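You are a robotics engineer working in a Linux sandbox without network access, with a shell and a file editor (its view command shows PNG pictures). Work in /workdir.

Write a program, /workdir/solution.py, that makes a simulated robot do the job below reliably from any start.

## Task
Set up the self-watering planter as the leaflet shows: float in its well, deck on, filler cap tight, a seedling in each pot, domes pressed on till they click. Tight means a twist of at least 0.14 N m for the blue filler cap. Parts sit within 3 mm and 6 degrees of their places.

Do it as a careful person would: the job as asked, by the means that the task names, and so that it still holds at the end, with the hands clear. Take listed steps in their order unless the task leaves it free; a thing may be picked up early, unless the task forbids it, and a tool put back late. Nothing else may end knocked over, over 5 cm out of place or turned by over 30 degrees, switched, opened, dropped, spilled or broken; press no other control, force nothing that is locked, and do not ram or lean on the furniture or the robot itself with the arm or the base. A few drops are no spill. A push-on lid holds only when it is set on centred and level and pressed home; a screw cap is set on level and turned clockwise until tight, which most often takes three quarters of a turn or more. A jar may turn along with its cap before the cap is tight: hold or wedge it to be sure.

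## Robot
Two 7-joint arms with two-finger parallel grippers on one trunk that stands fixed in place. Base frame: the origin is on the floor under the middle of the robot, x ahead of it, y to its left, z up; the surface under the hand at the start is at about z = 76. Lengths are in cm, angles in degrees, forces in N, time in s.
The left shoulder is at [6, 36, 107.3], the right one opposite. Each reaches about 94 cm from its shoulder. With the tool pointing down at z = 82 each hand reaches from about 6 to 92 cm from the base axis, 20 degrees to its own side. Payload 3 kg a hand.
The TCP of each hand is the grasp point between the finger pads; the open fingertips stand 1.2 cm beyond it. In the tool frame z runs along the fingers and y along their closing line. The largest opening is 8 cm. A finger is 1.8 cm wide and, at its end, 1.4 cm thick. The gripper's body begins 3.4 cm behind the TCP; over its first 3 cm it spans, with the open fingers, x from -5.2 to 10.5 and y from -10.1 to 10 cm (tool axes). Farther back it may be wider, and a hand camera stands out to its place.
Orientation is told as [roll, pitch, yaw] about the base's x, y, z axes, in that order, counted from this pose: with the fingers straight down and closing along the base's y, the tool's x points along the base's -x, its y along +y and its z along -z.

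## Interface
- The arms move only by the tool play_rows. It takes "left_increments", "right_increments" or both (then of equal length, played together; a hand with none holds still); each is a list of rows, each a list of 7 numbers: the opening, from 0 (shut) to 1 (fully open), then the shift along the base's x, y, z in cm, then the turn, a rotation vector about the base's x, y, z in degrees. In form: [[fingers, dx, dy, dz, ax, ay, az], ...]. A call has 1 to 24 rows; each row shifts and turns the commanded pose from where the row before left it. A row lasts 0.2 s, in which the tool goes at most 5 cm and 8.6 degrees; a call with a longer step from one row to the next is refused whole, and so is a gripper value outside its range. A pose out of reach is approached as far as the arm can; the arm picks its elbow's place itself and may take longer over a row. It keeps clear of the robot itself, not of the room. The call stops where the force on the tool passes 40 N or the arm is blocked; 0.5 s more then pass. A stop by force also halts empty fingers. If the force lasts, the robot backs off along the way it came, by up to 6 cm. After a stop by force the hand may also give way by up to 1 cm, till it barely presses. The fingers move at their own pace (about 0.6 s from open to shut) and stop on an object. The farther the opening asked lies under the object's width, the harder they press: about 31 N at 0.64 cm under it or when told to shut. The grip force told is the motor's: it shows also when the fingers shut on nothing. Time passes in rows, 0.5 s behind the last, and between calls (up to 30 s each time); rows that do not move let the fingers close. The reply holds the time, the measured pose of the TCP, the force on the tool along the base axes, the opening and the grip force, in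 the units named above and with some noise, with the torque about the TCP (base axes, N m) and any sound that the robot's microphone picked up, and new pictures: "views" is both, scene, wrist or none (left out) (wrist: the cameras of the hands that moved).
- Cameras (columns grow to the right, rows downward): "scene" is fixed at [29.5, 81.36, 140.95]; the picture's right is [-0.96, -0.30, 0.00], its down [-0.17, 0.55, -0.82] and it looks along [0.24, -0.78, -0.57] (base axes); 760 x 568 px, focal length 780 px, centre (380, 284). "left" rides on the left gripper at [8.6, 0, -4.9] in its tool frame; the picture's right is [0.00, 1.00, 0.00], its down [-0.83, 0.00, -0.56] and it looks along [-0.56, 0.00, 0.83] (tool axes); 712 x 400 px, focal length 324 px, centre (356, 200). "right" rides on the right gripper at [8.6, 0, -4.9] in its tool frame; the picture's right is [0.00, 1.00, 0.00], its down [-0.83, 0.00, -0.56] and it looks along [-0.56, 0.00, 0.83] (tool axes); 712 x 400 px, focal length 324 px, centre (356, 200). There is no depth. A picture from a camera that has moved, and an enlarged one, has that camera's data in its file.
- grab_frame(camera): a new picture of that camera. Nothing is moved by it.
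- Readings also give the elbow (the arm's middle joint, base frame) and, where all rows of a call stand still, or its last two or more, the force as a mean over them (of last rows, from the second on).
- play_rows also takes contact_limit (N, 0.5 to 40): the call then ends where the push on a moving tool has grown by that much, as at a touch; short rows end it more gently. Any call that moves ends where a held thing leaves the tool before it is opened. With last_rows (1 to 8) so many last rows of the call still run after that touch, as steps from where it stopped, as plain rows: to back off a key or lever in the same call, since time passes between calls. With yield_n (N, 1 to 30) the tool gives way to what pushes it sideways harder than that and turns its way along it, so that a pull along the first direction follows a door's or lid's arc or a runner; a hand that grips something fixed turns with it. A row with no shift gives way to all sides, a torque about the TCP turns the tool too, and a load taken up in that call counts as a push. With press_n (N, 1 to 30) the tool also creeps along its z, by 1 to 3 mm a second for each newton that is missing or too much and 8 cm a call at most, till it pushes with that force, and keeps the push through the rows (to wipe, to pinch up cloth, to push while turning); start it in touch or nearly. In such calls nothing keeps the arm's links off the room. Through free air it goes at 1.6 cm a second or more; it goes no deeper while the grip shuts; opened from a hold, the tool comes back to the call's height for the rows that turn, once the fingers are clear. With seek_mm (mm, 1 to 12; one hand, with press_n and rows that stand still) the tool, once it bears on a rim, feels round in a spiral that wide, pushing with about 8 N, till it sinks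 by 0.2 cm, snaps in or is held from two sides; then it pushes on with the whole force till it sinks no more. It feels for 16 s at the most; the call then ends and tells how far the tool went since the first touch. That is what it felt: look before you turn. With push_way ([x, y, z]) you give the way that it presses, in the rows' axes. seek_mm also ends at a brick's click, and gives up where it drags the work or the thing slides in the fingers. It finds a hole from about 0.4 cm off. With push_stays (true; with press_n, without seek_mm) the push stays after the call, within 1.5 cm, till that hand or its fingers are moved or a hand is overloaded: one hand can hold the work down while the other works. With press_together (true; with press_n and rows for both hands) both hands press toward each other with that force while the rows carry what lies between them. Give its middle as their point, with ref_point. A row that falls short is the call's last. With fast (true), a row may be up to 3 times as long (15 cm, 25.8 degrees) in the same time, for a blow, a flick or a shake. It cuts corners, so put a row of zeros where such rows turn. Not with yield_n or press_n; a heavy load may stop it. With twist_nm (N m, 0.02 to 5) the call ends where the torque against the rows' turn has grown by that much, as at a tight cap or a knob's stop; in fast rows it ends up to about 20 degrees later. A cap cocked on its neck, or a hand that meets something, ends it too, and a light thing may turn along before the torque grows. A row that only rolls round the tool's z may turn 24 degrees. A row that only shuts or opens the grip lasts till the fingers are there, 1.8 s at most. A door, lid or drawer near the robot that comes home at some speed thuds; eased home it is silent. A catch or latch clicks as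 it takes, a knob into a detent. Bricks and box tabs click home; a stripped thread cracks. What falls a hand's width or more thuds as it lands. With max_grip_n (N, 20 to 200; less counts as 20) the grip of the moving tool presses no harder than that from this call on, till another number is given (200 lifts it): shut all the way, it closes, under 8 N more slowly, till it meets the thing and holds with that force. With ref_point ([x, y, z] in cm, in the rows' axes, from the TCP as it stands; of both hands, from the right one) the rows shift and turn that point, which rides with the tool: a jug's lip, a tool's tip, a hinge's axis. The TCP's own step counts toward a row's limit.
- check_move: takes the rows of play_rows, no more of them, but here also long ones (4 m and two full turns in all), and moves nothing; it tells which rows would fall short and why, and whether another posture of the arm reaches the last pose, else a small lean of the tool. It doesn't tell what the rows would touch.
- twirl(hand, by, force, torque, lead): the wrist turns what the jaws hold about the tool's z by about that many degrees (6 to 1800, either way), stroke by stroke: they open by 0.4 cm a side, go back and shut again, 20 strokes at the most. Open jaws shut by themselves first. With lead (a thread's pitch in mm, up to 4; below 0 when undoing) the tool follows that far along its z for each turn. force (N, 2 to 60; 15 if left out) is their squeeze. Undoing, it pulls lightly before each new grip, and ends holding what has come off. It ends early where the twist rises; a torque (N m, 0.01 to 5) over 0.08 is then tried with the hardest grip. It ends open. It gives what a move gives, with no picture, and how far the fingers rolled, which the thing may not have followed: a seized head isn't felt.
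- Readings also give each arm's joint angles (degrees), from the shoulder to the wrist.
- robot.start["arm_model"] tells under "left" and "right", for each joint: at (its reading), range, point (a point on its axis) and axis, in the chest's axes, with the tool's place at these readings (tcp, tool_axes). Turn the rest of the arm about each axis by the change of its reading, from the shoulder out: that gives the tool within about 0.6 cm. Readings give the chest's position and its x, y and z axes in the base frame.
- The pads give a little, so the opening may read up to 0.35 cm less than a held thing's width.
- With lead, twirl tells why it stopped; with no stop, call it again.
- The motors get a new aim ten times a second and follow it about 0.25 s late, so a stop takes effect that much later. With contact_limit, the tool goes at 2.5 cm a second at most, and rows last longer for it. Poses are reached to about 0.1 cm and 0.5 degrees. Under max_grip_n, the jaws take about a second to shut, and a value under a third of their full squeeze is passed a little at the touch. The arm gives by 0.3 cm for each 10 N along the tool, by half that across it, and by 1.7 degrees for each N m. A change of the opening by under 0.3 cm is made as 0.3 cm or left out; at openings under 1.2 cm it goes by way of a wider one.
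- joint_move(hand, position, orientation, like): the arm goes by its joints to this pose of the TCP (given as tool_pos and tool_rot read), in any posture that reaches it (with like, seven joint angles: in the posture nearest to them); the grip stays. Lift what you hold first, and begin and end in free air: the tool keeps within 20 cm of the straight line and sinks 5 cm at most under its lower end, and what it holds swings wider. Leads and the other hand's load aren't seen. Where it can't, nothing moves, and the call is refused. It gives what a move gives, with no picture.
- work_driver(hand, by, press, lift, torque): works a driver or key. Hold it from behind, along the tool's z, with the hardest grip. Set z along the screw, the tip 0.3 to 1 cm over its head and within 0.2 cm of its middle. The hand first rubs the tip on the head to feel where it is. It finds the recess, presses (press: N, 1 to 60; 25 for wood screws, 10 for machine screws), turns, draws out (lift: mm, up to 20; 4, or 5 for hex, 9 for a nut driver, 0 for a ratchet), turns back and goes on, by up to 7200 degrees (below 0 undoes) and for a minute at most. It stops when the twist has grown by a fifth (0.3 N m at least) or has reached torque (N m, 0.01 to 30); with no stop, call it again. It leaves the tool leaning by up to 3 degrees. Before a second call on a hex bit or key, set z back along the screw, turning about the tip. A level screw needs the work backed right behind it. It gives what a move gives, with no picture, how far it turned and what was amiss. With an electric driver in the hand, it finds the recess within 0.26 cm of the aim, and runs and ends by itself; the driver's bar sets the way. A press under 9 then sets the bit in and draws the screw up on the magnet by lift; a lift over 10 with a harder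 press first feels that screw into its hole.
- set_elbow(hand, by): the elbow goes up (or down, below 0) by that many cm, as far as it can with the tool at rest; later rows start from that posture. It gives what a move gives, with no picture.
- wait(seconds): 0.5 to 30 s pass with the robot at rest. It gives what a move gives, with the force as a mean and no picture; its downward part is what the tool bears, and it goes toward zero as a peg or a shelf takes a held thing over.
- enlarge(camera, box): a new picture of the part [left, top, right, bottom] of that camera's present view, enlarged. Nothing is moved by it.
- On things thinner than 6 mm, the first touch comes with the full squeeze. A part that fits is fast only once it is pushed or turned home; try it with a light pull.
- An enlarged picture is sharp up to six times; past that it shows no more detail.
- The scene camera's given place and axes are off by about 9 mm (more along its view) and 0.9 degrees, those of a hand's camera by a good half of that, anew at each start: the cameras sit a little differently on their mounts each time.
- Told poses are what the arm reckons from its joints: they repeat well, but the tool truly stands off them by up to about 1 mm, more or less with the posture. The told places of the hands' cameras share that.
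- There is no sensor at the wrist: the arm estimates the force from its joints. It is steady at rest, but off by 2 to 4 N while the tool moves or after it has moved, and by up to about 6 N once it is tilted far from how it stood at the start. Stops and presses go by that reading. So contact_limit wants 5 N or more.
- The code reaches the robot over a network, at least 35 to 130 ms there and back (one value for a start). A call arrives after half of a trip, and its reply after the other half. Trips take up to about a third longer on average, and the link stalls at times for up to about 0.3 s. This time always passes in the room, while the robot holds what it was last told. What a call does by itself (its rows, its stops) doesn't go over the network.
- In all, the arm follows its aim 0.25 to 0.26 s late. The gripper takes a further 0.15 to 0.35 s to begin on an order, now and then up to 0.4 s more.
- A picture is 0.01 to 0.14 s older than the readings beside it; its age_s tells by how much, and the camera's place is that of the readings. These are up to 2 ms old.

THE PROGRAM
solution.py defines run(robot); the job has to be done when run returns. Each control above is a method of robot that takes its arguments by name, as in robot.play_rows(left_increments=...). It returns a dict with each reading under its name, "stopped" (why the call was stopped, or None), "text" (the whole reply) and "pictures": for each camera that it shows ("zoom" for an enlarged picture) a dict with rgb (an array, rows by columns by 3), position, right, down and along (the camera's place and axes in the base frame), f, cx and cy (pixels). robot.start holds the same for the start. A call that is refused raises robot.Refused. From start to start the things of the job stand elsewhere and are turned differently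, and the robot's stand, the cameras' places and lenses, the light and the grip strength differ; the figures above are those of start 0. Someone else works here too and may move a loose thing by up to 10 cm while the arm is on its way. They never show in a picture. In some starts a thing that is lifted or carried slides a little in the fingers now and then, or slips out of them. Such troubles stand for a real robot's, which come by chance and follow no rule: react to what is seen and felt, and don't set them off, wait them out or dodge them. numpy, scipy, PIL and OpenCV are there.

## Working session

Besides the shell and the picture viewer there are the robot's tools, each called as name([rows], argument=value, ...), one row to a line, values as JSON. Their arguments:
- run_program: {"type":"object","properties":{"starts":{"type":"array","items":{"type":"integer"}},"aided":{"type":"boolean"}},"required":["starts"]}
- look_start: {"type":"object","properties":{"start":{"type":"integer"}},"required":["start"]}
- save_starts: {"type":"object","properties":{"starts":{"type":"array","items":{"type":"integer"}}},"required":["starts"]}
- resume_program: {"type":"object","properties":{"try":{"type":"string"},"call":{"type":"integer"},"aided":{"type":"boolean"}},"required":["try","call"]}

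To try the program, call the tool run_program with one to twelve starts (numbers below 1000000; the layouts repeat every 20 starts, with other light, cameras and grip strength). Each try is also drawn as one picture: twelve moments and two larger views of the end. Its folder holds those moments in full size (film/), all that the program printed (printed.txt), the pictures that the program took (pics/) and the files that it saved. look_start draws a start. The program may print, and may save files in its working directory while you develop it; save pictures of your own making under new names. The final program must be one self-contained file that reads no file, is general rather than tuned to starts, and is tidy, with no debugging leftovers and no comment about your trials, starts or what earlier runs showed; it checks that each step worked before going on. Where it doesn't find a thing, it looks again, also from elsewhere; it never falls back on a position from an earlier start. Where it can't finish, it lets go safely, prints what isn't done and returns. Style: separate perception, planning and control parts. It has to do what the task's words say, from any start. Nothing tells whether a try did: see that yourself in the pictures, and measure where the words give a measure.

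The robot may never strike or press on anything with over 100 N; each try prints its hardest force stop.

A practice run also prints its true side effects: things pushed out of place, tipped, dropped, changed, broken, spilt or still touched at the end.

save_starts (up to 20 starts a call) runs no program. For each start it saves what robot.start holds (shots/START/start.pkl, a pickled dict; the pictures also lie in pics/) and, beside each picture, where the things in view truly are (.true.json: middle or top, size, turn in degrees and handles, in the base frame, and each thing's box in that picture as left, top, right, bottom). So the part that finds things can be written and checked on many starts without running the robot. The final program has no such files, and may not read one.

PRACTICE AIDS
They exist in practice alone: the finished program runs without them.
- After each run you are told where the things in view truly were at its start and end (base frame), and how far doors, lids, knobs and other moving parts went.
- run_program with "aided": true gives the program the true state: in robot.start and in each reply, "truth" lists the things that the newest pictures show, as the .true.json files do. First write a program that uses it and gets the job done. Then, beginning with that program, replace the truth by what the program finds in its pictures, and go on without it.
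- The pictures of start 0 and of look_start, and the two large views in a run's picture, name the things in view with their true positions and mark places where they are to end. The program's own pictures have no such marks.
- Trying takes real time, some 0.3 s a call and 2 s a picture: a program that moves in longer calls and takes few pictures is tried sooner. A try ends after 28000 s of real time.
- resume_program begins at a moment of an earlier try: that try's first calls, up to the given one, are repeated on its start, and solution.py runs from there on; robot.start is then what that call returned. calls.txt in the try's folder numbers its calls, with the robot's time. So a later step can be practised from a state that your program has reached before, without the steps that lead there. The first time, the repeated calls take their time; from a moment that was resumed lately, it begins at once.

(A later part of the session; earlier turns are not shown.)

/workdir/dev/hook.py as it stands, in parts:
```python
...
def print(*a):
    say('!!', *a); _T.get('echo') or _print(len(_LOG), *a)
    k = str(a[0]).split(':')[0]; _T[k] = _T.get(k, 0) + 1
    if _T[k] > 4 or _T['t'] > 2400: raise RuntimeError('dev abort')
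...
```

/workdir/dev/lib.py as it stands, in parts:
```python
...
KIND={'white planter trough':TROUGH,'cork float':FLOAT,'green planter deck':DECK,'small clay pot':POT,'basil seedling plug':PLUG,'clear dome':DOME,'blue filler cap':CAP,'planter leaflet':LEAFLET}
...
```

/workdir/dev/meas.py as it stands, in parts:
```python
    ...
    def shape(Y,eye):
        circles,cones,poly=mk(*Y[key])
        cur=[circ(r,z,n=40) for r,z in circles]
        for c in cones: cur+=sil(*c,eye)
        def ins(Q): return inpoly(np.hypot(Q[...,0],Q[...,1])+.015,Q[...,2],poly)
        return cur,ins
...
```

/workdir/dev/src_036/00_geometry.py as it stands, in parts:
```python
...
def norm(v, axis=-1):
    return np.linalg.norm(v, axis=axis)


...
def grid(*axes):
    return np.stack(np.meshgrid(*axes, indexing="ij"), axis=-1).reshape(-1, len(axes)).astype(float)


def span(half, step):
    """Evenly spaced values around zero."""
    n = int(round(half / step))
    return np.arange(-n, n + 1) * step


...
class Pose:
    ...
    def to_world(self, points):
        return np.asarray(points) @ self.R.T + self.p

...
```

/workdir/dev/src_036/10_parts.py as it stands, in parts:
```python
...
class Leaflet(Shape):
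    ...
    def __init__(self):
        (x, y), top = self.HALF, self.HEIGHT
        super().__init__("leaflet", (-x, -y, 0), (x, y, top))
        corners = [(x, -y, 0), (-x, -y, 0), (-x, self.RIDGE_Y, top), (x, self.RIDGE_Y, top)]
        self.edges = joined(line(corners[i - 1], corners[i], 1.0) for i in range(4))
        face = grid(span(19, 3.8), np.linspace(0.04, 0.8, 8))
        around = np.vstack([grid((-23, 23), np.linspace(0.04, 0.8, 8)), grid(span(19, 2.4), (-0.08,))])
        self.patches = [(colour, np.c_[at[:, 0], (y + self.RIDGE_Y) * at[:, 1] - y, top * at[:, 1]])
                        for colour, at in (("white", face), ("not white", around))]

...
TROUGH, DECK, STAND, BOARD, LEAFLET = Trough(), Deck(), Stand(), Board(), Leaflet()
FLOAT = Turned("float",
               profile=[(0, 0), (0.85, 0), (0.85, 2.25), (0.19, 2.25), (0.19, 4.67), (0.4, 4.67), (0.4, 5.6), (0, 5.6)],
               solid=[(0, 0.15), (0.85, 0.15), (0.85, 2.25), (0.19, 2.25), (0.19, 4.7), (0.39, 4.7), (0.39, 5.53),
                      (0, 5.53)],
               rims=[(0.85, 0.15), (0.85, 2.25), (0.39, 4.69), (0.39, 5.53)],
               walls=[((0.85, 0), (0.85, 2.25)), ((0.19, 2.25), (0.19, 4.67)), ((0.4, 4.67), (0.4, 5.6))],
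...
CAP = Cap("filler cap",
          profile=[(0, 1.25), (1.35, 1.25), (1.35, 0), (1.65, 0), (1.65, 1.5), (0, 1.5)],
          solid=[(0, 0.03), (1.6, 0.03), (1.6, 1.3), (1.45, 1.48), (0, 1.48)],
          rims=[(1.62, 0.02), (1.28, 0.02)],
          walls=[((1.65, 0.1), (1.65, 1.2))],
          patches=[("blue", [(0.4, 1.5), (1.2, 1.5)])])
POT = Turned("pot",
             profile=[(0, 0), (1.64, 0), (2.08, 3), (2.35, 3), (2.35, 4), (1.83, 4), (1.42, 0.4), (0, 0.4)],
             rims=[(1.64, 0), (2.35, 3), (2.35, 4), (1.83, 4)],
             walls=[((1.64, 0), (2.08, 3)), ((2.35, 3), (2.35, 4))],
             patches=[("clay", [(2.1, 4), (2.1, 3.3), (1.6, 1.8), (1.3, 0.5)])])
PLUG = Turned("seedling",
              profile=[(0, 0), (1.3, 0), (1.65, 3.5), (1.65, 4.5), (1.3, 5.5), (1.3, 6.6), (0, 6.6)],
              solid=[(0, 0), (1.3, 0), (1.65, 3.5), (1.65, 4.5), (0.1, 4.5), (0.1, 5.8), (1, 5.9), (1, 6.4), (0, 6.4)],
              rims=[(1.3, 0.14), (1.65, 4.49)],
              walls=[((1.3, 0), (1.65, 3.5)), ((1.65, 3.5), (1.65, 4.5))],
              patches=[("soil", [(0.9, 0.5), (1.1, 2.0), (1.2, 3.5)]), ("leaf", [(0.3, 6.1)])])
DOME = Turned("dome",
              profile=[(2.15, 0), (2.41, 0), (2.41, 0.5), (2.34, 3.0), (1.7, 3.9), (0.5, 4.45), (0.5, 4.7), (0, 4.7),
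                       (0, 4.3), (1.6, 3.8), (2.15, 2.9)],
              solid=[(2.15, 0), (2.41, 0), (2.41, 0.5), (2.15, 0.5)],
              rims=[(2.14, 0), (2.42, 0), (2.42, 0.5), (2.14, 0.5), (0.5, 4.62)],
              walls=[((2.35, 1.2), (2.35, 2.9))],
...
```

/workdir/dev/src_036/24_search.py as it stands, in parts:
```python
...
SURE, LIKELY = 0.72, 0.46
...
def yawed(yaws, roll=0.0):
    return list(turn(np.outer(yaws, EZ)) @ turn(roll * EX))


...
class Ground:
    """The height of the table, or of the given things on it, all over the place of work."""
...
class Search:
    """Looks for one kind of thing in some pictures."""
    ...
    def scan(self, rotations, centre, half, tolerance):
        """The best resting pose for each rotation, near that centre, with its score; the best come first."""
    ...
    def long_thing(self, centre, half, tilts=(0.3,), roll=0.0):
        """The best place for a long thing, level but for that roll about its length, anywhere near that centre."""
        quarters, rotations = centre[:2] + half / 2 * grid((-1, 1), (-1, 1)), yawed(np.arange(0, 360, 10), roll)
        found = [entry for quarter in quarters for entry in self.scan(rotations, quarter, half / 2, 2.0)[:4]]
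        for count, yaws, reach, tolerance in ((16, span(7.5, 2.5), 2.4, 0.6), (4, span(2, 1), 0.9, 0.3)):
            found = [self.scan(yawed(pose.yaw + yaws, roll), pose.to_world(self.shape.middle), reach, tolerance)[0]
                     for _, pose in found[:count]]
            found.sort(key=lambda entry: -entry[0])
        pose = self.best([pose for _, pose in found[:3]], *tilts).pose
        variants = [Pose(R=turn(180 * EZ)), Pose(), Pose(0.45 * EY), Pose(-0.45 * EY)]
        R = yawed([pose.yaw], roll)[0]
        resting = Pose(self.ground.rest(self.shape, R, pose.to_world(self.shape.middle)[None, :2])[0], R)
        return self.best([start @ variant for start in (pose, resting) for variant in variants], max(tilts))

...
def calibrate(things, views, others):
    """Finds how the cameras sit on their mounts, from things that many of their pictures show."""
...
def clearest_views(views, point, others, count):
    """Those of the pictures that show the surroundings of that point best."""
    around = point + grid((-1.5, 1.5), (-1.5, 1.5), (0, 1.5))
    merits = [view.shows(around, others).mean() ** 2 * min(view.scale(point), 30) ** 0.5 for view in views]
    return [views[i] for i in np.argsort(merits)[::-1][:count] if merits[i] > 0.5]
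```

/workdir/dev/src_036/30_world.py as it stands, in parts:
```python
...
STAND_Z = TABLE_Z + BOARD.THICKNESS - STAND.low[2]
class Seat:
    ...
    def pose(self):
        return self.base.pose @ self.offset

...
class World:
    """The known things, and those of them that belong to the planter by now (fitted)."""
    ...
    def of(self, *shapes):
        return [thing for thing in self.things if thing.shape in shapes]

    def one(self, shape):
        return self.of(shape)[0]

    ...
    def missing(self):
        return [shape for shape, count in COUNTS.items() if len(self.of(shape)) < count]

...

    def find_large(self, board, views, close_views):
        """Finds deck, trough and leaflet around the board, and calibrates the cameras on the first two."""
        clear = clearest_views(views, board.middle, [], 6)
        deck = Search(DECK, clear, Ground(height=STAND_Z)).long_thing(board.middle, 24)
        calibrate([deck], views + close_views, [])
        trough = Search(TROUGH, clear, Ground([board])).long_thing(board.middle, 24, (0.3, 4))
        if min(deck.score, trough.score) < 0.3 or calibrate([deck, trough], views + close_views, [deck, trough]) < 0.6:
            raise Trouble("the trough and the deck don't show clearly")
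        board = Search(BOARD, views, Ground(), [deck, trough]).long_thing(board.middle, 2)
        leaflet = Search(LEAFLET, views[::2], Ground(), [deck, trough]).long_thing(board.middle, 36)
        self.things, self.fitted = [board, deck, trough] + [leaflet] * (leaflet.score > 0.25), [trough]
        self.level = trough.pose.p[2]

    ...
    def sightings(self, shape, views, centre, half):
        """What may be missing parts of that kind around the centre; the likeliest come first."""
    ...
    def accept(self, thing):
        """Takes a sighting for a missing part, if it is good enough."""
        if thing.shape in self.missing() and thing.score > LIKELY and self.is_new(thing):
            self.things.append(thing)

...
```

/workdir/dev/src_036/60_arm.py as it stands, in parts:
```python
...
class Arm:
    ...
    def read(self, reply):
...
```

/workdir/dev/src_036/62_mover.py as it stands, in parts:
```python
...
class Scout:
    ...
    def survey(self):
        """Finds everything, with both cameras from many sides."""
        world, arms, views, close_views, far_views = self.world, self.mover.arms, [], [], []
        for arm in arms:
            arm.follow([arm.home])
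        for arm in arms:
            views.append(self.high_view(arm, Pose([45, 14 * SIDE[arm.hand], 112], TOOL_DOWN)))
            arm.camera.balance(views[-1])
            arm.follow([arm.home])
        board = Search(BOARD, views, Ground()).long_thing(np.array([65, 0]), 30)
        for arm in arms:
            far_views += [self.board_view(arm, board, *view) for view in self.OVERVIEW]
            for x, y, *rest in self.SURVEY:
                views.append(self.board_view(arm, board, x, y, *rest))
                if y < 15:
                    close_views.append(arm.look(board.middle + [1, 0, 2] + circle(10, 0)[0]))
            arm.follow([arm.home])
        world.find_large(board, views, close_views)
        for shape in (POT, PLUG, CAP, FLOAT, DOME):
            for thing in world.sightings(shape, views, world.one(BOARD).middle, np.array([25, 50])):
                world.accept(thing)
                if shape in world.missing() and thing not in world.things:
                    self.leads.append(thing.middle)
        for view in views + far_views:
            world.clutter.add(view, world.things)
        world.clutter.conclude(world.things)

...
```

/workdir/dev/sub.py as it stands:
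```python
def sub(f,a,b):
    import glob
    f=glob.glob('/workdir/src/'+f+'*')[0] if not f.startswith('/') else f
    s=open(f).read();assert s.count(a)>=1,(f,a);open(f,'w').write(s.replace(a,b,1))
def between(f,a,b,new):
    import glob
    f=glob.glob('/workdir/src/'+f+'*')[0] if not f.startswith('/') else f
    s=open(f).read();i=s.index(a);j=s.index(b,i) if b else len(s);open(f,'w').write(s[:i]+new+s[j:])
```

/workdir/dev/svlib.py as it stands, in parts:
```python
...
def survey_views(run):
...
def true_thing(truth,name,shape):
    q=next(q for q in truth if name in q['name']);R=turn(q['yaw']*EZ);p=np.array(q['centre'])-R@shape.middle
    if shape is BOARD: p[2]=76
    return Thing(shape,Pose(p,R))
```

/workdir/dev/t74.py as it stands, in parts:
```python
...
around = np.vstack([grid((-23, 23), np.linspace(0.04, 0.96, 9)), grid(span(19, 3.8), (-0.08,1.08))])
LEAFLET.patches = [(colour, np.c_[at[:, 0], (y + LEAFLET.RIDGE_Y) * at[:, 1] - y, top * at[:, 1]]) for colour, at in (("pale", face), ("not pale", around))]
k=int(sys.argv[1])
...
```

```bash
cd /workdir && python - <<'E'
exec(open('/workdir/dev/sub.py').read())
sub('10','''        face = grid(span(19, 3.8), np.linspace(0.04, 0.8, 8))
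        around = np.vstack([grid((-23, 23), np.linspace(0.04, 0.8, 8)), grid(span(19, 2.4), (-0.08,))])
''','''        across, up = span(19, 3.8), np.linspace(0.04, 0.96, 9)
        face, around = grid(across, up), np.vstack([grid((-23, 23), up), grid(across, (-0.08, 1.08))])
''')
sub('10','''(("white", face), ("not white", around))''','''(("pale", face), ("not pale", around))''')
sub('30','def find_large(self, board, views, close_views):','def find_large(self, board, views, close_views, far_views):')
sub('30','Search(LEAFLET, views[::2],','Search(LEAFLET, far_views,')
sub('30','[leaflet] * (leaflet.score > 0.25)','[leaflet] * (leaflet.score > LIKELY)')
sub('62','world.find_large(board, views, close_views)','world.find_large(board, views, close_views, far_views)')
E
sed -n 120,222p src/10_parts.py
cat > dev/t75.py <<'E'
"coarse margins of board, deck, trough"
exec(open('/workdir/dev/svlib.py').read())
k=int(sys.argv[1])
def margin(s,T,centre,half):
    out=[]
    for q in centre[:2] + half/2 * grid((-1, 1), (-1, 1)):
        for i,(sc,p) in enumerate(s.scan(yawed(np.arange(0,360,10)),q,half/2,2.0)):
            d=abs(p.to_world(T.shape.middle)-T.middle)[:2].max();a=abs((p.yaw-T.pose.yaw+90)%180-90)
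            out.append((sc,i,d,a))
    good=[(sc,i,d,a) for sc,i,d,a in out if d<2.6 and a<8];bad=[sc for sc,i,d,a in out if a>25 or d>6]
    return '%.2f/%.2f n%d'%(max(good,default=(0,))[0],max(bad),sum(g[1]<4 for g in good))
for f in sorted(glob.glob('/workdir/runs/03[14567]*/log.pkl')+glob.glob('/workdir/runs/02[67]*/log.pkl'))[k::2]:
    run=f.split('/')[-2];views,close,far,truth=survey_views(run);B=true_thing(truth,'board',BOARD)
    D,T=true_thing(truth,'deck',DECK),true_thing(truth,'trough',TROUGH)
    a=margin(Search(BOARD,views[:2],Ground()),B,np.array([65,0]),30)
    clear=clearest_views(views,B.middle,[],6)
    b=margin(Search(DECK,clear,Ground(height=STAND_Z)),D,B.middle,24)
    calibrate([D],views+close,[])
    c=margin(Search(TROUGH,clear,Ground([B])),T,B.middle,24)
    print(run,'board',a,'deck',b,'trough',c,flush=True)
E
(python dev/t75.py 0 > /tmp/a0.txt 2>&1 & python dev/t75.py 1 > /tmp/a1.txt 2>&1; wait); cat /tmp/a0.txt /tmp/a1.txt
```

```text
        core, along = circle(1.42, 1.3, gap=0.25)
        out, normal = np.cross(along, EZ), unit(np.cross(eye - core, along))
        normal *= np.sign(np.sum(normal * (out + EZ), axis=1, keepdims=True))
        near_side = np.sum((eye - core) * out, axis=1, keepdims=True) > 0.2
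        return joined([super().curves(eye), (core + np.where(near_side, 0.19 * out - 0.09 * EZ, 0.2 * normal), along)])


class Trough(Shape):
    """An open box with rounded edges, a ledge for the deck along each long wall, and the float's well."""

    HALF, WALL, HEIGHT, FLOOR, ROUNDING = (13.49, 3.7), 0.47, 5.8, 0.4, 0.16
    LEDGE_Y, LEDGE_Z = 2.8, 5.27
    WELL_X, WELL_OUTER, WELL_INNER, WELL_TOP = 10.4, 1.26, 0.91, 3.41

    def __init__(self):
        (x, y), top = self.HALF, self.HEIGHT
        super().__init__("trough", (-x, -y, 0), (x, y, top))
        ledges = [line((-12.5, at, self.LEDGE_Z), (12.5, at, self.LEDGE_Z), 1.2)
                  for at in (-self.LEDGE_Y, self.LEDGE_Y)]
        well = [circle(r, self.WELL_TOP, self.WELL_X, 0.25) for r in (self.WELL_OUTER, self.WELL_INNER)]
        self.edges = joined(ledges + well)
        self.patches = [("white", grid(span(12, 2), (-3, 0, 3), (top,))),
                        ("not white", rectangle(x + 3.5, y + 4, 2.0, 3.0)[0])]

    def curves(self, eye):
        """A rounded edge shows sharply only where the sight line grazes it."""
        curves, r, top, (x, y) = [self.edges], self.ROUNDING, self.HEIGHT, self.HALF
        for (out, along, half, length), side in itertools.product(((EX, EY, x, y), (EY, EX, y, x)), (1, -1)):
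            for inset, z, facing, up in ((r, top - r, 1, 1), (self.WALL - r, top - r, -1, 1), (r, r + 0.07, 1, -1)):
                axis = side * (half - inset) * out + z * EZ
                normal = unit(np.cross(eye - axis, along))
                normal = normal * np.sign(normal[2] * up)
                if (normal @ out) * side * facing > -0.05:
                    point, reach = axis + r * normal, (length - 0.6) * along
                    curves.append(line(point - reach, point + reach, 0.03 * length + 0.2))
        return joined(curves)

    def opaque(self, points):
        return self.distance(points) < -0.09

    def distance(self, points):
        x, y = np.subtract(self.HALF, self.WALL)
        hollow = np.minimum(box_distance(points, (-x, -y, self.LEDGE_Z), (x, y, 99)),
                            box_distance(points, (-x, -self.LEDGE_Y, self.FLOOR), (x, self.LEDGE_Y, 99)))
        walls = np.maximum(super().distance(points), -hollow)
        out = np.hypot(points[..., 0] - self.WELL_X, points[..., 1])
        well = np.maximum(np.maximum(out - self.WELL_OUTER, self.WELL_INNER - out), points[..., 2] - self.WELL_TOP)
        return np.minimum(walls, np.maximum(well, -points[..., 2]))


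class Deck(Shape):
    HALF, THICKNESS = (12.9, 3.1), 0.5
    HOLES_X, HOLE = (-8.8, -2.4, 4.0), 2.1
    NECK_X, NECK_OUTER, NECK_INNER, NECK_TOP = 10.4, 1.28, 0.94, 2.12

    def __init__(self):
        (x, y), top = self.HALF, self.THICKNESS
        super().__init__("deck", (-x, -y, 0), (x, y, self.NECK_TOP))
        self.skin = np.vstack([box_skin((-x, -y, 0), (x, y, top), 1.3),
                               circle(self.NECK_OUTER, self.NECK_TOP, self.NECK_X)[0]])
        self.neck = joined(circle(r, self.NECK_TOP, self.NECK_X, 0.25) for r in (self.NECK_OUTER, self.NECK_INNER))
        self.edges = joined([rectangle(x, y, top), *(circle(self.HOLE, top, hole) for hole in self.HOLES_X), self.neck])
        face = grid(span(12, 1.5), span(2.6, 1.3), (top,))
        self.patches = [("green", face[self.distance(face) < 0.05]),
                        ("not green", rectangle(x + 1.5, y + 1.5, top, 2.5)[0]),
                        ("not green", joined(circle(0.8, top, hole) for hole in self.HOLES_X)[0])]

    def curves(self, eye):
        """From close by the lower edge counts too. Edge on, the plate is one line, which would match any other."""
        if abs(eye[2] - self.THICKNESS) < 0.08 * abs(eye[1]):
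            return self.neck
        return joined([self.edges, rectangle(*self.HALF, 0)]) if norm(eye[1:]) < 11.5 else self.edges

    def distance(self, points):
        x, y = self.HALF
        plate = box_distance(points, (-x, -y, 0), (x, y, self.THICKNESS))
        holes = np.min([np.hypot(points[..., 0] - hole, points[..., 1]) for hole in self.HOLES_X], axis=0)
        out = np.hypot(points[..., 0] - self.NECK_X, points[..., 1])
        neck = np.maximum(out - self.NECK_OUTER, abs(points[..., 2] - self.NECK_TOP / 2) - self.NECK_TOP / 2)
        return np.maximum(np.minimum(plate, neck), np.maximum(self.HOLE - holes, self.NECK_INNER - out))


class Stand(Shape):
    """The two battens on which the deck lies at first, in the deck's frame."""

    def __init__(self):
        super().__init__("deck's stand", (-6.4, -3.1, -1.2), (6.4, 3.1, 0))

    def distance(self, points):
        return np.maximum(super().distance(points), 5.6 - abs(points[..., 0]))


class Board(Shape):
    HALF, THICKNESS, RIM = (30.0, 10.0), 1.1, 0.22

    def __init__(self):
        (x, y), top = self.HALF, self.THICKNESS
        super().__init__("work board", (-x, -y, 0), (x, y, top))
        self.edges = rectangle(x - self.RIM, y - self.RIM, top)
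        inside, around = rectangle(x - 1.2, y - 1.2, top, 3.0)[0], rectangle(x + 1.2, y + 1.2, top, 3.0)[0]
        self.patches = [("grey blue", inside), ("not wood", inside), ("not grey blue", around)]


026_start41 board 0.29/0.23 n2 deck 0.64/0.31 n3 trough 0.49/0.51 n4
026_start44 board 0.44/0.27 n4 deck 0.62/0.36 n3 trough 0.49/0.50 n0
026_start52 board 0.39/0.24 n2 deck 0.69/0.34 n3 trough 0.63/0.59 n8
026_start57 board 0.34/0.25 n4 deck 0.69/0.34 n3 trough 0.52/0.57 n0
027_start51 board 0.30/0.21 n4 deck 0.43/0.35 n2 trough 0.58/0.54 n4
027_start66 board 0.31/0.29 n2 deck 0.60/0.33 n2 trough 0.55/0.54 n8
027_start69 board 0.38/0.29 n4 deck 0.76/0.34 n3 trough 0.62/0.56 n2
027_start74 board 0.33/0.29 n2 deck 0.54/0.36 n3 trough 0.63/0.60 n4
031_start60 board 0.34/0.25 n2 deck 0.65/0.32 n3 trough 0.62/0.55 n4
031_start64 board 0.40/0.28 n4 deck 0.77/0.36 n3 trough 0.49/0.57 n0
031_start68 board 0.31/0.28 n4 deck 0.64/0.34 n3 trough 0.54/0.44 n4
031_start70 board 0.34/0.22 n2 deck 0.80/0.34 n3 trough 0.65/0.56 n4
034_start76 board 0.39/0.27 n2 deck 0.57/0.35 n2 trough 0.65/0.57 n4
034_start78 board 0.29/0.22 n4 deck 0.59/0.35 n3 trough 0.48/0.53 n4
034_start84 board 0.40/0.26 n4 deck 0.71/0.33 n3 trough 0.00/0.53 n0
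034_start92 board 0.28/0.25 n2 deck 0.61/0.37 n3 trough 0.62/0.59 n8
035_start104 board 0.43/0.28 n4 deck 0.72/0.34 n3 trough 0.50/0.59 n0
035_start113 board 0.38/0.27 n2 deck 0.68/0.32 n3 trough 0.54/0.53 n8
035_start116 board 0.43/0.32 n2 deck 0.68/0.36 n2 trough 0.62/0.49 n4
035_start76 board 0.39/0.27 n2 deck 0.59/0.36 n2 trough 0.66/0.58 n4
036_start121 board 0.29/0.23 n2 deck 0.63/0.34 n3 trough 0.59/0.53 n4
036_start123 board 0.31/0.21 n2 deck 0.63/0.33 n3 trough 0.57/0.50 n0
036_start126 board 0.31/0.28 n2 deck 0.64/0.32 n3 trough 0.58/0.57 n8
036_start135 board 0.35/0.22 n4 deck 0.50/0.34 n2 trough 0.53/0.50 n4
037_start0 board 0.37/0.25 n2 deck 0.73/0.33 n3 trough 0.57/0.46 n4
037_start11 board 0.26/0.27 n4 deck 0.68/0.34 n3 trough 0.49/0.45 n0
037_start2 board 0.34/0.21 n4 deck 0.71/0.34 n3 trough 0.59/0.56 n4
037_start7 board 0.30/0.26 n2 deck 0.74/0.33 n3 trough 0.52/0.52 n0
026_start42 board 0.35/0.21 n4 deck 0.63/0.35 n3 trough 0.55/0.55 n0
026_start51 board 0.31/0.21 n4 deck 0.44/0.34 n2 trough 0.59/0.54 n4
026_start56 board 0.51/0.31 n2 deck 0.78/0.35 n3 trough 0.64/0.54 n2
026_start58 board 0.44/0.24 n4 deck 0.74/0.36 n3 trough 0.62/0.43 n4
027_start63 board 0.35/0.23 n2 deck 0.66/0.32 n3 trough 0.50/0.54 n4
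027_start67 board 0.34/0.26 n2 deck 0.61/0.35 n3 trough 0.50/0.61 n0
027_start73 board 0.28/0.23 n2 deck 0.69/0.36 n3 trough 0.64/0.55 n8
027_start79 board 0.29/0.25 n2 deck 0.68/0.36 n3 trough 0.54/0.52 n4
031_start62 board 0.40/0.22 n4 deck 0.68/0.35 n3 trough 0.48/0.54 n4
031_start65 board 0.28/0.21 n4 deck 0.73/0.33 n3 trough 0.53/0.57 n0
031_start69 board 0.38/0.30 n4 deck 0.75/0.34 n3 trough 0.59/0.54 n2
031_start75 board 0.26/0.22 n4 deck 0.67/0.33 n3 trough 0.47/0.51 n4
034_start77 board 0.30/0.25 n4 deck 0.59/0.32 n3 trough 0.52/0.58 n0
034_start81 board 0.31/0.25 n2 deck 0.68/0.34 n3 trough 0.51/0.56 n0
034_start85 board 0.29/0.22 n4 deck 0.68/0.36 n3 trough 0.53/0.57 n4
034_start93 board 0.24/0.24 n2 deck 0.58/0.35 n3 trough 0.58/0.52 n8
035_start112 board 0.30/0.26 n2 deck 0.60/0.34 n2 trough 0.61/0.52 n8
035_start114 board 0.33/0.27 n2 deck 0.77/0.34 n3 trough 0.62/0.62 n4
035_start119 board 0.33/0.31 n2 deck 0.62/0.32 n3 trough 0.46/0.43 n4
035_start84 board 0.41/0.26 n4 deck 0.75/0.32 n3 trough 0.46/0.52 n0
036_start122 board 0.43/0.24 n4 deck 0.54/0.30 n3 trough 0.49/0.52 n0
036_start125 board 0.31/0.23 n4 deck 0.52/0.35 n2 trough 0.51/0.55 n4
036_start129 board 0.45/0.31 n4 deck 0.69/0.33 n3 trough 0.55/0.54 n2
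036_start137 board 0.28/0.23 n4 deck 0.70/0.32 n3 trough 0.50/0.55 n0
037_start10 board 0.34/0.23 n2 deck 0.73/0.34 n3 trough 0.57/0.58 n4
037_start18 board 0.33/0.26 n4 deck 0.74/0.34 n3 trough 0.49/0.44 n0
037_start3 board 0.37/0.23 n2 deck 0.74/0.33 n3 trough 0.51/0.54 n4
037_start8 board 0.33/0.27 n4 deck 0.70/0.34 n3 trough 0.50/0.44 n4
```

```bash
cd /workdir && cat > dev/t76.py <<'E'
"coarse margins of board, deck, trough with edges"
exec(open('/workdir/dev/svlib.py').read())
k=int(sys.argv[1])
def margin(s,T,centre,half,tol,step):
    out=[];t=time.time()
    for q in centre[:2] + half/2 * grid((-1, 1), (-1, 1)):
        for i,(sc,p) in enumerate(s.scan(yawed(np.arange(2,180,step)),q,half/2,tol)):
            d=abs(p.to_world(T.shape.middle)-T.middle)[:2].max();a=abs((p.yaw-T.pose.yaw+90)%180-90)
            out.append((sc,i,d,a))
    good=[(sc,i,d,a) for sc,i,d,a in out if d<2.6 and a<8];bad=[sc for sc,i,d,a in out if a>25 or d>6]
    return '%.2f/%.2f n%d %.0fs'%(max(good,default=(0,))[0],max(bad),sum(g[1]<4 for g in good),time.time()-t)
for f in sorted(glob.glob('/workdir/runs/03[14567]*/log.pkl')+glob.glob('/workdir/runs/02[67]*/log.pkl'))[k::2]:
    run=f.split('/')[-2];views,close,far,truth=survey_views(run);B=true_thing(truth,'board',BOARD)
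    D,T=true_thing(truth,'deck',DECK),true_thing(truth,'trough',TROUGH)
    a=margin(Search(BOARD,views[:2],Ground()),B,np.array([65,0]),30,1,5)
    clear=clearest_views(views,B.middle,[],6)
    b=margin(Search(DECK,clear,Ground(height=STAND_Z)),D,B.middle,24,1,5)
    calibrate([D],views+close,[])
    c=margin(Search(TROUGH,clear,Ground([B])),T,B.middle,24,1,5)
    print(run,'board',a,'deck',b,'trough',c,flush=True)
E
(python dev/t76.py 0 > /tmp/a0.txt 2>&1 & python dev/t76.py 1 > /tmp/a1.txt 2>&1; wait); cat /tmp/a0.txt /tmp/a1.txt
```

```text
026_start41 board 0.48/0.36 n3 1s deck 0.49/0.39 n3 3s trough 0.64/0.46 n6 3s
026_start44 board 0.59/0.34 n6 1s deck 0.52/0.41 n3 3s trough 0.60/0.45 n8 3s
026_start52 board 0.55/0.43 n3 1s deck 0.53/0.38 n3 3s trough 0.66/0.47 n6 3s
026_start57 board 0.53/0.35 n6 1s deck 0.51/0.41 n3 3s trough 0.62/0.47 n6 3s
027_start51 board 0.52/0.41 n6 1s deck 0.52/0.43 n3 3s trough 0.64/0.46 n6 3s
027_start66 board 0.49/0.41 n3 1s deck 0.51/0.39 n3 3s trough 0.64/0.49 n6 3s
027_start69 board 0.51/0.33 n6 1s deck 0.54/0.47 n3 3s trough 0.51/0.45 n3 3s
027_start74 board 0.50/0.31 n3 1s deck 0.51/0.44 n3 3s trough 0.61/0.48 n6 3s
031_start60 board 0.53/0.40 n3 1s deck 0.52/0.39 n3 3s trough 0.65/0.46 n6 3s
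031_start64 board 0.59/0.42 n6 1s deck 0.55/0.38 n3 3s trough 0.65/0.47 n8 3s
031_start68 board 0.55/0.43 n6 1s deck 0.48/0.39 n3 3s trough 0.63/0.43 n6 3s
031_start70 board 0.53/0.40 n3 1s deck 0.55/0.42 n3 3s trough 0.68/0.47 n6 3s
034_start76 board 0.54/0.39 n3 1s deck 0.51/0.39 n3 3s trough 0.58/0.48 n6 3s
034_start78 board 0.55/0.32 n6 1s deck 0.51/0.39 n3 3s trough 0.62/0.47 n6 3s
034_start84 board 0.56/0.31 n6 1s deck 0.52/0.40 n3 3s trough 0.63/0.46 n8 3s
034_start92 board 0.53/0.40 n3 2s deck 0.54/0.41 n3 3s trough 0.61/0.46 n6 3s
035_start104 board 0.56/0.38 n6 2s deck 0.54/0.40 n3 3s trough 0.65/0.47 n8 3s
035_start113 board 0.51/0.38 n3 2s deck 0.52/0.44 n3 3s trough 0.58/0.48 n6 3s
035_start116 board 0.54/0.38 n3 2s deck 0.52/0.41 n3 3s trough 0.59/0.46 n6 3s
035_start76 board 0.53/0.39 n3 1s deck 0.50/0.39 n3 3s trough 0.58/0.48 n6 3s
036_start121 board 0.50/0.39 n3 1s deck 0.52/0.40 n3 3s trough 0.67/0.47 n6 3s
036_start123 board 0.52/0.39 n3 1s deck 0.51/0.41 n3 3s trough 0.67/0.47 n6 3s
036_start126 board 0.50/0.37 n3 2s deck 0.50/0.38 n3 3s trough 0.62/0.48 n6 3s
036_start135 board 0.51/0.38 n6 2s deck 0.51/0.42 n3 3s trough 0.63/0.46 n6 3s
037_start0 board 0.57/0.43 n3 2s deck 0.54/0.42 n3 3s trough 0.63/0.44 n6 3s
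037_start11 board 0.49/0.35 n6 1s deck 0.50/0.40 n3 3s trough 0.63/0.43 n6 3s
037_start2 board 0.60/0.35 n6 1s deck 0.53/0.41 n3 3s trough 0.65/0.46 n6 3s
037_start7 board 0.55/0.42 n3 2s deck 0.54/0.46 n3 3s trough 0.64/0.48 n6 3s
026_start42 board 0.57/0.32 n6 1s deck 0.51/0.40 n3 3s trough 0.65/0.46 n6 3s
026_start51 board 0.52/0.38 n6 1s deck 0.52/0.43 n3 3s trough 0.63/0.46 n6 3s
026_start56 board 0.56/0.38 n3 1s deck 0.55/0.41 n3 3s trough 0.55/0.45 n6 3s
026_start58 board 0.62/0.33 n6 1s deck 0.54/0.41 n3 3s trough 0.62/0.42 n6 3s
027_start63 board 0.54/0.38 n2 1s deck 0.52/0.39 n3 3s trough 0.63/0.48 n6 3s
027_start67 board 0.54/0.41 n3 1s deck 0.51/0.40 n3 3s trough 0.63/0.49 n6 3s
027_start73 board 0.46/0.38 n3 1s deck 0.51/0.40 n3 3s trough 0.64/0.46 n6 3s
027_start79 board 0.59/0.42 n3 1s deck 0.51/0.37 n3 3s trough 0.67/0.48 n3 3s
031_start62 board 0.57/0.37 n6 1s deck 0.50/0.39 n3 3s trough 0.64/0.45 n6 3s
031_start65 board 0.55/0.43 n6 1s deck 0.51/0.41 n3 3s trough 0.64/0.48 n6 3s
031_start69 board 0.50/0.36 n6 2s deck 0.53/0.41 n3 3s trough 0.51/0.47 n3 3s
031_start75 board 0.53/0.37 n5 1s deck 0.52/0.39 n3 3s trough 0.62/0.46 n6 3s
034_start77 board 0.52/0.38 n6 1s deck 0.53/0.41 n3 3s trough 0.65/0.48 n6 3s
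034_start81 board 0.48/0.38 n3 1s deck 0.49/0.40 n3 3s trough 0.64/0.47 n6 3s
034_start85 board 0.53/0.45 n5 1s deck 0.53/0.40 n3 3s trough 0.63/0.47 n6 3s
034_start93 board 0.44/0.38 n3 2s deck 0.54/0.40 n3 3s trough 0.62/0.47 n6 3s
035_start112 board 0.54/0.40 n3 2s deck 0.51/0.38 n3 3s trough 0.65/0.44 n6 3s
035_start114 board 0.46/0.31 n3 2s deck 0.55/0.41 n3 3s trough 0.61/0.47 n6 3s
035_start119 board 0.52/0.39 n3 2s deck 0.48/0.39 n3 3s trough 0.64/0.46 n3 3s
035_start84 board 0.56/0.30 n6 1s deck 0.53/0.39 n3 3s trough 0.62/0.47 n8 3s
036_start122 board 0.59/0.30 n6 1s deck 0.48/0.38 n3 3s trough 0.65/0.46 n6 3s
036_start125 board 0.53/0.45 n5 1s deck 0.53/0.41 n3 3s trough 0.61/0.48 n6 3s
036_start129 board 0.54/0.34 n6 2s deck 0.53/0.42 n3 3s trough 0.53/0.47 n3 3s
036_start137 board 0.53/0.42 n6 2s deck 0.54/0.41 n3 3s trough 0.64/0.48 n6 3s
037_start10 board 0.55/0.38 n3 2s deck 0.51/0.42 n3 3s trough 0.62/0.46 n6 3s
037_start18 board 0.56/0.32 n6 2s deck 0.52/0.43 n3 3s trough 0.65/0.45 n6 3s
037_start3 board 0.54/0.39 n3 1s deck 0.51/0.40 n3 3s trough 0.62/0.46 n6 3s
037_start8 board 0.53/0.43 n6 2s deck 0.53/0.42 n3 3s trough 0.63/0.44 n6 3s
```

```bash
cd /workdir && python - <<'E'
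exec(open('/workdir/dev/sub.py').read())
sub('24','''        quarters, rotations = centre[:2] + half / 2 * grid((-1, 1), (-1, 1)), yawed(np.arange(0, 360, 10), roll)
        found = [entry for quarter in quarters for entry in self.scan(rotations, quarter, half / 2, 2.0)[:4]]
        for count, yaws, reach, tolerance in ((16, span(7.5, 2.5), 2.4, 0.6), (4, span(2, 1), 0.9, 0.3)):
''','''        found = [entry for quarter in centre[:2] + half / 2 * grid((-1, 1), (-1, 1))
                 for yaws, tolerance in ((range(0, 360, 10), 2.0), (range(0, 180, 5), 1.0))
                 for entry in self.scan(yawed(yaws, roll), quarter, half / 2, tolerance)[:3]]
        for count, yaws, reach, tolerance in ((24, span(7.5, 2.5), 2.4, 0.6), (6, span(2, 1), 0.9, 0.3)):
''')
E
cat > dev/t77.py <<'E'
"whole survey against the truth"
exec(open('/workdir/dev/svlib.py').read())
k=int(sys.argv[1])
for f in sorted(sum((glob.glob(f'/workdir/runs/{g}*/log.pkl') for g in sys.argv[2:]),[]))[k::2]:
    run=f.split('/')[-2];views,close,far,truth=survey_views(run);t=time.time()
    board=Search(BOARD,views[:2],Ground()).long_thing(np.array([65,0]),30)
    w=World();w.find_large(board,views,close,far);s=''
    for name,sh in (('board',BOARD),('deck',DECK),('trough',TROUGH),('leaflet',LEAFLET)):
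        T=true_thing(truth,name,sh);a=w.one(sh);d=norm((a.middle-T.middle)[:2]);y=(a.pose.yaw-T.pose.yaw+180)%360-180
        if sh is BOARD: y=(y+90)%180-90
        s+=' %s %.1f %.1f %.2f%s'%(name[0],d,y,a.score,'!!' if d>.6 or abs(y)>1.5 else '')
    for shape in (POT, PLUG, CAP, FLOAT, DOME):
        for thing in w.sightings(shape, views, w.one(BOARD).middle, np.array([25, 50])): w.accept(thing)
        C=np.array([q['centre'] for q in truth if KIND.get(q['name']) is shape])
        d=max((norm(C-a.middle).min() for a in w.of(shape)),default=9)
        s+=' | %.1f %.2f%s'%(d,min((a.score for a in w.of(shape)),default=0),'!!' if d>1.2 or shape in w.missing() else '')
    print(run,s,round(time.time()-t),flush=True)
E
(timeout 570 python dev/t77.py 0 037 036 035 > /tmp/a0.txt 2>&1 & timeout 570 python dev/t77.py 1 037 036 035 > /tmp/a1.txt 2>&1; wait); cat /tmp/a0.txt /tmp/a1.txt
```

```text
035_start104  b 0.2 0.0 0.70 d 0.1 0.0 0.63 t 0.1 -0.4 0.83 l 0.2 0.0 0.78 | 0.1 0.79 | 0.1 0.52 | 0.1 0.75 | 0.2 0.68 | 0.1 0.81 47
035_start113  b 0.2 -0.1 0.65 d 0.0 -0.0 0.67 t 0.0 -0.2 0.81 l 0.0 0.2 0.78 | 0.2 0.74 | 0.2 0.57 | 0.1 0.85 | 0.0 0.73 | 0.0 0.80 41
035_start116  b 0.1 -0.0 0.75 d 0.0 0.0 0.70 t 0.0 -0.5 0.80 l 0.2 -0.1 0.76 | 0.2 0.72 | 0.2 0.51 | 0.1 0.83 | 0.1 0.71 | 0.1 0.80 41
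035_start76  b 0.2 -0.1 0.76 d 0.1 0.0 0.47 t 0.1 -0.5 0.84 l 0.0 -0.0 0.81 | 0.2 0.75 | 0.2 0.52 | 0.1 0.83 | 0.1 0.77 | 0.1 0.83 42
036_start121  b 0.2 0.0 0.63 d 0.1 0.1 0.59 t 0.0 0.1 0.80 l 0.1 -0.0 0.79 | 0.1 0.82 | 0.1 0.74 | 0.1 0.83 | 0.1 0.70 | 0.1 0.78 38
036_start123  b 0.2 0.3 0.69 d 0.0 0.3 0.44 t 0.0 0.3 0.84 l 0.1 -0.1 0.81 | 0.1 0.84 | 0.2 0.79 | 0.2 0.82 | 0.1 0.78 | 0.2 0.82 36
036_start126  b 0.2 -0.1 0.65 d 0.0 -0.1 0.55 t 0.0 -0.1 0.82 l 0.1 -0.0 0.79 | 0.1 0.85 | 0.1 0.55 | 0.1 0.83 | 0.0 0.70 | 0.3 0.73 41
036_start135  b 0.1 -0.0 0.67 d 0.1 0.0 0.44 t 0.1 0.0 0.65 l 0.2 0.1 0.76 | 0.1 0.85 | 0.1 0.62 | 0.1 0.77 | 0.1 0.65 | 0.5 0.69 44
037_start0  b 0.1 0.0 0.63 d 0.1 0.1 0.70 t 0.1 0.1 0.79 l 0.1 -0.1 0.77 | 0.1 0.77 | 0.1 0.68 | 0.1 0.85 | 0.1 0.63 | 0.1 0.78 40
037_start11  b 0.2 0.1 0.63 d 0.1 0.1 0.67 t 0.1 0.1 0.77 l 0.1 -0.0 0.77 | 0.1 0.81 | 0.2 0.60 | 0.2 0.83 | 0.1 0.75 | 0.1 0.81 45
037_start2  b 0.1 -0.1 0.69 d 0.1 -0.1 0.57 t 0.1 -0.0 0.80 l 0.2 -0.1 0.75 | 0.1 0.79 | 0.1 0.77 | 0.2 0.77 | 0.1 0.79 | 0.2 0.79 41
037_start7  b 0.3 -0.0 0.64 d 0.1 -0.0 0.68 t 0.1 -0.0 0.77 l 0.1 0.0 0.76 | 0.1 0.83 | 0.2 0.70 | 0.2 0.82 | 0.2 0.71 | 0.1 0.75 42
035_start112  b 0.2 0.0 0.68 d 0.1 0.0 0.55 t 0.1 0.0 0.80 l 0.2 -0.1 0.79 | 0.2 0.75 | 0.1 0.79 | 0.2 0.81 | 0.2 0.74 | 0.2 0.86 40
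035_start114  b 0.2 -0.0 0.63 d 0.0 -0.1 0.69 t 0.1 0.9 0.60 l 0.1 0.0 0.77 | 0.2 0.72 | 0.2 0.61 | 0.1 0.79 | 0.2 0.75 | 0.1 0.80 42
035_start119  b 0.2 -0.1 0.67 d 0.1 -0.1 0.49 t 0.1 -0.2 0.78 l 0.1 -0.1 0.80 | 0.1 0.83 | 0.1 0.67 | 0.1 0.83 | 0.1 0.77 | 0.1 0.81 35
035_start84  b 0.3 -0.0 0.71 d 0.1 0.0 0.64 t 0.1 -0.4 0.78 l 0.1 -0.0 0.81 | 0.2 0.78 | 0.1 0.55 | 0.2 0.77 | 0.1 0.77 | 0.2 0.85 42
036_start122  b 0.2 -0.0 0.70 d 0.1 -0.0 0.54 t 0.1 -0.0 0.79 l 0.1 0.1 0.77 | 0.2 0.76 | 0.2 0.79 | 0.2 0.80 | 0.1 0.80 | 0.2 0.84 36
036_start125  b 0.2 0.1 0.69 d 0.0 0.1 0.73 t 0.0 0.1 0.72 l 0.1 -0.0 0.78 | 0.2 0.78 | 0.2 0.74 | 0.1 0.79 | 0.1 0.76 | 0.1 0.82 36
036_start129  b 0.2 0.1 0.67 d 0.1 0.1 0.66 t 0.1 0.4 0.79 l 0.1 0.3 0.78 | 0.1 0.84 | 0.1 0.77 | 0.2 0.80 | 0.1 0.70 | 0.1 0.78 37
036_start137  b 0.2 -0.0 0.68 d 0.0 -0.0 0.59 t 0.0 -0.0 0.81 l 0.1 -0.1 0.79 | 0.1 0.78 | 0.1 0.80 | 0.1 0.84 | 0.0 0.81 | 0.5 0.67 36
037_start10  b 0.2 -0.1 0.65 d 0.1 -0.1 0.73 t 0.1 -0.0 0.82 l 0.2 -0.2 0.79 | 0.1 0.84 | 0.1 0.73 | 0.1 0.81 | 0.1 0.74 | 0.1 0.77 35
037_start18  b 0.2 0.0 0.70 d 0.1 0.0 0.71 t 0.1 0.0 0.79 l 0.1 0.0 0.79 | 0.1 0.79 | 0.1 0.55 | 0.1 0.83 | 0.1 0.76 | 0.1 0.81 43
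037_start3  b 0.2 0.2 0.67 d 0.0 0.3 0.60 t 0.1 0.3 0.76 l 0.0 0.1 0.80 | 0.1 0.78 | 0.1 0.72 | 0.1 0.86 | 0.1 0.69 | 0.1 0.76 42
037_start8  b 0.1 -0.0 0.69 d 0.1 -0.0 0.72 t 0.0 -0.0 0.82 l 0.2 -0.0 0.80 | 0.1 0.85 | 0.1 0.76 | 0.1 0.83 | 0.1 0.74 | 0.1 0.83 41
```

```bash
cd /workdir && cat /tmp/faults.txt; cat runs/037_start0/printed.txt | tail -20; echo; cat runs/037_start3/printed.txt | tail; cat dev/t46.py dev/t45.py dev/t49.py; cat dev/pic.py; cat dev/fault.py | head -60
```

```text
0:drop/pot/1/0.1/0,drop/seedling/0/0.5/0,drop/dome/2/0.1/0,drop/float/0/0.1/0,drop/deck/0/0.5/0 3:drop/pot/0/0.02/0,drop/seedling/0/0.02/0,drop/dome/1/0.02/0,drop/float/0/0.5/0,drop/deck/0/0.5/0 7:drop/pot/0/0.2/0,drop/seedling/0/0.35/0,drop/dome/2/0.5/0,drop/cap/0/0.02/0,drop/deck/0/0.2/0 8:drop/pot/1/0.02/0,drop/seedling/0/0.1/0,drop/dome/0/0.2/0,drop/float/0/0.02/0,drop/deck/0/0.35/0 10:drop/pot/2/0.35/0,drop/seedling/2/0.2/0,drop/dome/0/0.35/0,drop/cap/0/0.1/0,drop/float/0/0.1/0 11:drop/pot/0/0.02/0,drop/seedling/1/0.1/0,drop/dome/2/0.35/0,drop/float/0/0.5/0,drop/deck/0/0.1/0 18:drop/pot/0/0.5/0,drop/seedling/0/0.5/0,drop/dome/1/0.2/0,drop/deck/0/0.35/0,drop/float/0/0.5/0 2:drop/pot/0/0.5/0,drop/seedling/2/0.2/0,drop/dome/2/0.35/0,drop/deck/0/0.1/0,drop/cap/0/0.1/0
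121 To put the float in its well: the float was dropped on purpose.
297 To put the deck on: the deck was dropped on purpose.
437 To put pot 2 in: the pot was dropped on purpose.
531 To put seedling 1 in: the seedling was dropped on purpose.
626 To put seedling 3 in: no seedling can be grasped.
648 To put seedling 3 in: no seedling can be grasped.
670 To put seedling 3 in: no seedling can be grasped.
692 To put seedling 3 in: no seedling can be grasped.
723 To put seedling 3 in: no seedling can be grasped.
dev abort
calls 723 pictures 187 sim 1173 real 1626 cpu 160

121 To put the float in its well: the float was dropped on purpose.
187 To put the deck on: the deck was dropped on purpose.
201 To put the deck on: no deck can be grasped.
214 To put the deck on: no deck can be grasped.
227 To put the deck on: no deck can be grasped.
240 To put the deck on: no deck can be grasped.
dev abort
calls 240 pictures 73 sim 364 real 447 cpu 65
"dump the world at a call: t46.py RUN call"
import sys
RUN0,N=sys.argv[1],int(sys.argv[2])
src=open('/workdir/dev/replay.py').read()
a,b=src.split("_T['echo']=True")
sys.argv=['x',RUN0,'quiet',str(N)]+sys.argv[3:]
exec(a);_p=print
exec("_T['echo']=True"+b)
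j=STATE['job'];w=j.world;names={id(v):k for k,v in globals().items() if k.isupper()}
pickle.dump(dict(things=[(names[id(t.shape)],t.pose.p,t.pose.R,t in w.fitted) for t in w.things],level=w.level,seen=w.clutter.seen,bare=w.clutter.bare,explained=w.clutter.explained,
  start=pickle.load(open(RUN+'/log.pkl','rb'))[0],arms=[(a.pose.p,a.pose.R,a.opening) for a in j.mover.arms]),open(f'/workdir/dev/wd_{RUN0}_{N}.pkl','wb'))
print(len(_LOG),[(t.name,t.middle.round(1)) for t in w.things])
"why no shove"
import sys
B=sys.argv[1:];sys.argv=['x'];exec(open('/workdir/dev/t43.py').read())
import inspect
src=open('/workdir/src/44_planner.py').read();src=src[src.index('    def shoves'):src.index('    def room')]
src=src.replace("            if far < 2:","            print('  ',arm.hand,round(wrap(way)),'far',far,'merit %.1f'%(merit[far]-merit[0]),gaps[:6].round(1))\n            if far < 2:")
src=src.replace("            costs += np.max","            print('      ok stances',np.isfinite(self.stances(arm,tools,0)).sum(),'appr',np.isfinite(costs).sum(),'tip',tip)\n            costs += np.max")
src=src.replace("            plans += ","            print('      ok path',np.isfinite(costs).sum())\n            plans += ")
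exec('class X:\n'+src);Planner.shoves=X.shoves
for seed in map(int,B):
    s,W,P,r,seat,t=case(seed);print(seed,t.name,t.middle)
    P.shoves(Arm(r,'left' if t.middle[1]>0 else 'right'),t)
"replay up to a call and go on till the next take; prints the trace's tail"
import sys
src=open('/workdir/dev/replay.py').read();sys.argv+=['quiet'];exec(src)
print(*[l[:200] for l in _OUT[-4:]],sep='\n')
"pic.py RUN calls... : shows the logged pictures"
import sys,pickle,cv2,numpy as np
s,log=pickle.load(open(f'/workdir/runs/{sys.argv[1]}/log.pkl','rb'))
ims=[]
for n in map(int,sys.argv[2:]):
    while not (isinstance(log[n-1][2],dict) and log[n-1][2]['pictures']): n+=1
    p=next(iter(log[n-1][2]['pictures'].values()));im=cv2.imdecode(p['rgb'],-1)[...,:3].copy();im=cv2.resize(im,(712,400));cv2.putText(im,str(n),(4,18),0,.6,(255,255,0),2);ims.append(im);print(n,{k:v for k,v in p.items() if k!='rgb'})
ims+=[0*ims[0]]*(len(ims)%2 if len(ims)>1 else 0)
cv2.imwrite('/workdir/v/a.png',np.vstack([np.hstack(ims[i:i+2]) for i in range(0,len(ims),2)])[...,::-1])

_FT={(52.91, 32.06, 109.75): ['drop/pot/1/0.1/0', 'drop/seedling/0/0.5/0', 'drop/dome/2/0.1/0', 'drop/float/0/0.1/0', 'drop/deck/0/0.5/0'], (52.29, 11.26, 103.58): ['drop/pot/0/0.02/0', 'drop/seedling/0/0.02/0', 'drop/dome/1/0.02/0', 'drop/float/0/0.5/0', 'drop/deck/0/0.5/0'], (44.75, 30.51, 108.22): ['drop/pot/0/0.2/0', 'drop/seedling/0/0.35/0', 'drop/dome/2/0.5/0', 'drop/cap/0/0.02/0', 'drop/deck/0/0.2/0'], (43.24, 32.42, 103.27): ['drop/pot/1/0.02/0', 'drop/seedling/0/0.1/0', 'drop/dome/0/0.2/0', 'drop/float/0/0.02/0', 'drop/deck/0/0.35/0'], (60.39, 22.27, 102.8): ['drop/pot/2/0.35/0', 'drop/seedling/2/0.2/0', 'drop/dome/0/0.35/0', 'drop/cap/0/0.1/0', 'drop/float/0/0.1/0'], (52.91, 13.98, 103.31): ['drop/pot/0/0.02/0', 'drop/seedling/1/0.1/0',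 'drop/dome/2/0.35/0', 'drop/float/0/0.5/0', 'drop/deck/0/0.1/0'], (53.41, 27.2, 105.9): ['drop/pot/0/0.5/0', 'drop/seedling/0/0.5/0', 'drop/dome/1/0.2/0', 'drop/deck/0/0.35/0', 'drop/float/0/0.5/0'], (62.36, 24.85, 109.39): ['drop/pot/0/0.5/0', 'drop/seedling/2/0.2/0', 'drop/dome/2/0.35/0', 'drop/deck/0/0.1/0', 'drop/cap/0/0.1/0']}
_FAULTS=[]
def _init(r, job, robot):
    _FAULTS[:] = next((f for p, f in _FT.items() if norm(np.array(p) - robot.start['left_tool_pos']) < .3), []); say('faults', _FAULTS)
after(Job, '__init__', _init)
def _fault(name):
    if name in _FAULTS:
        _FAULTS.remove(name); say('FAULT', name); return True
_lower = Handler.lower
def lower(s, arm, seat, tool):
    if seat.shape is DOME and seat.base.shape is POT and len(s.world.loose(DOME)) == 1 and _fault('domeoff'): tool = tool.shifted(np.array([.3, .1, 0]))
    return _lower(s, arm, seat, tool)
Handler.lower = lower
_press = Arm.press
def press(s, force, *a, **k):
    if not k and 'nopress' in _FAULTS:
        if force == 30: _fault('nopress')
        return
    return _press(s, force, *a, **k)
Arm.press = press
def _moved(w, t, d, yaw=0):
    w.shift(t, Pose(t.pose.p + np.array([*d, 0]), turn(yaw * EZ) @ t.pose.R))
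def _step(job, name, *a, **k):
    w = job.world
    if name == 'put the float in its well' and _fault('float'): _moved(w, w.one(FLOAT), (-5, 3))
    if name == 'put the float in its well' and _fault('trough0'): _moved(w, w.one(TROUGH), (-4, 5), 12)
    if name == 'put the deck on' and _fault('deck'): _moved(w, w.one(DECK), (-1, -6), 10)
    if name == 'screw the filler cap tight' and _fault('trough1'): _moved(w, w.one(TROUGH), (3, -6), -10)
    if name == 'screw the filler cap tight' and _fault('cap'): _moved(w, w.one(CAP), (-7, -2))
    if name == 'put pot 3 in' and _fault('pot'): _moved(w, w.loose(POT)[0], (-6, 6))
    if name == 'put seedling 2 in' and _fault('trough2'): _moved(w, w.one(TROUGH), (-1, 6.4), 3)
    if name == 'put seedling 3 in' and _fault('plug'): _moved(w, w.loose(PLUG)[0], (-2, 2))
    if name == 'press dome 2 on' and _fault('trough3'): _moved(w, w.one(TROUGH), (2.5, 1), 0)
    if name == 'press dome 3 on' and _fault('dome'): _moved(w, w.loose(DOME)[0], (-8, -4))
before(Job, 'attempt', _step)
_follow = Arm.follow
def follow(s, way, step=4.8):
    "drop/NAME/number/share/lean"
    if s.load and step == 4.8 and norm((way[-1].p - s.pose.p)[:2]) > 5:
        for f in _FAULTS:
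            k = f.split('/')
            if k[0] == 'drop' and k[1] in s.load.name and sum(t.shape is s.load.shape for t in _T['job'].world.fitted) == int(k[2]):
                _fault(f); poses = s.path(way, step, 8.3, eased=True)
                far = np.array([norm((p.p - s.pose.p)[:2]) for p in poses]); n = max(1, int(np.argmax(far >= float(k[3]) * far[-1])))
                if float(k[4]):
                    s.play(poses[:n + 1]); p = s.pose.shifted(4 * EZ); _follow(s, [p @ Pose(R=turn(float(k[4]) * EY))])
                    load, s.load = s.load, None; s.open_to(8)
                else:
                    s.play(poses[:n + 1]); load, s.load = s.load, None; s.order = min(s.opening + 2.2, 8) if load.shape is not DECK else 4.4; s.play([s.pose] * 3)
                s.call('wait', seconds=1.5); s.look(); say('dropped', load.middle, terr(load))
                raise Lost(load, f'the {load.name} was dropped on purpose')
    return _follow(s, way, step)
Arm.follow = follow
after(Job, '__init__', lambda r, j, robot: _T.update(job=j))
```

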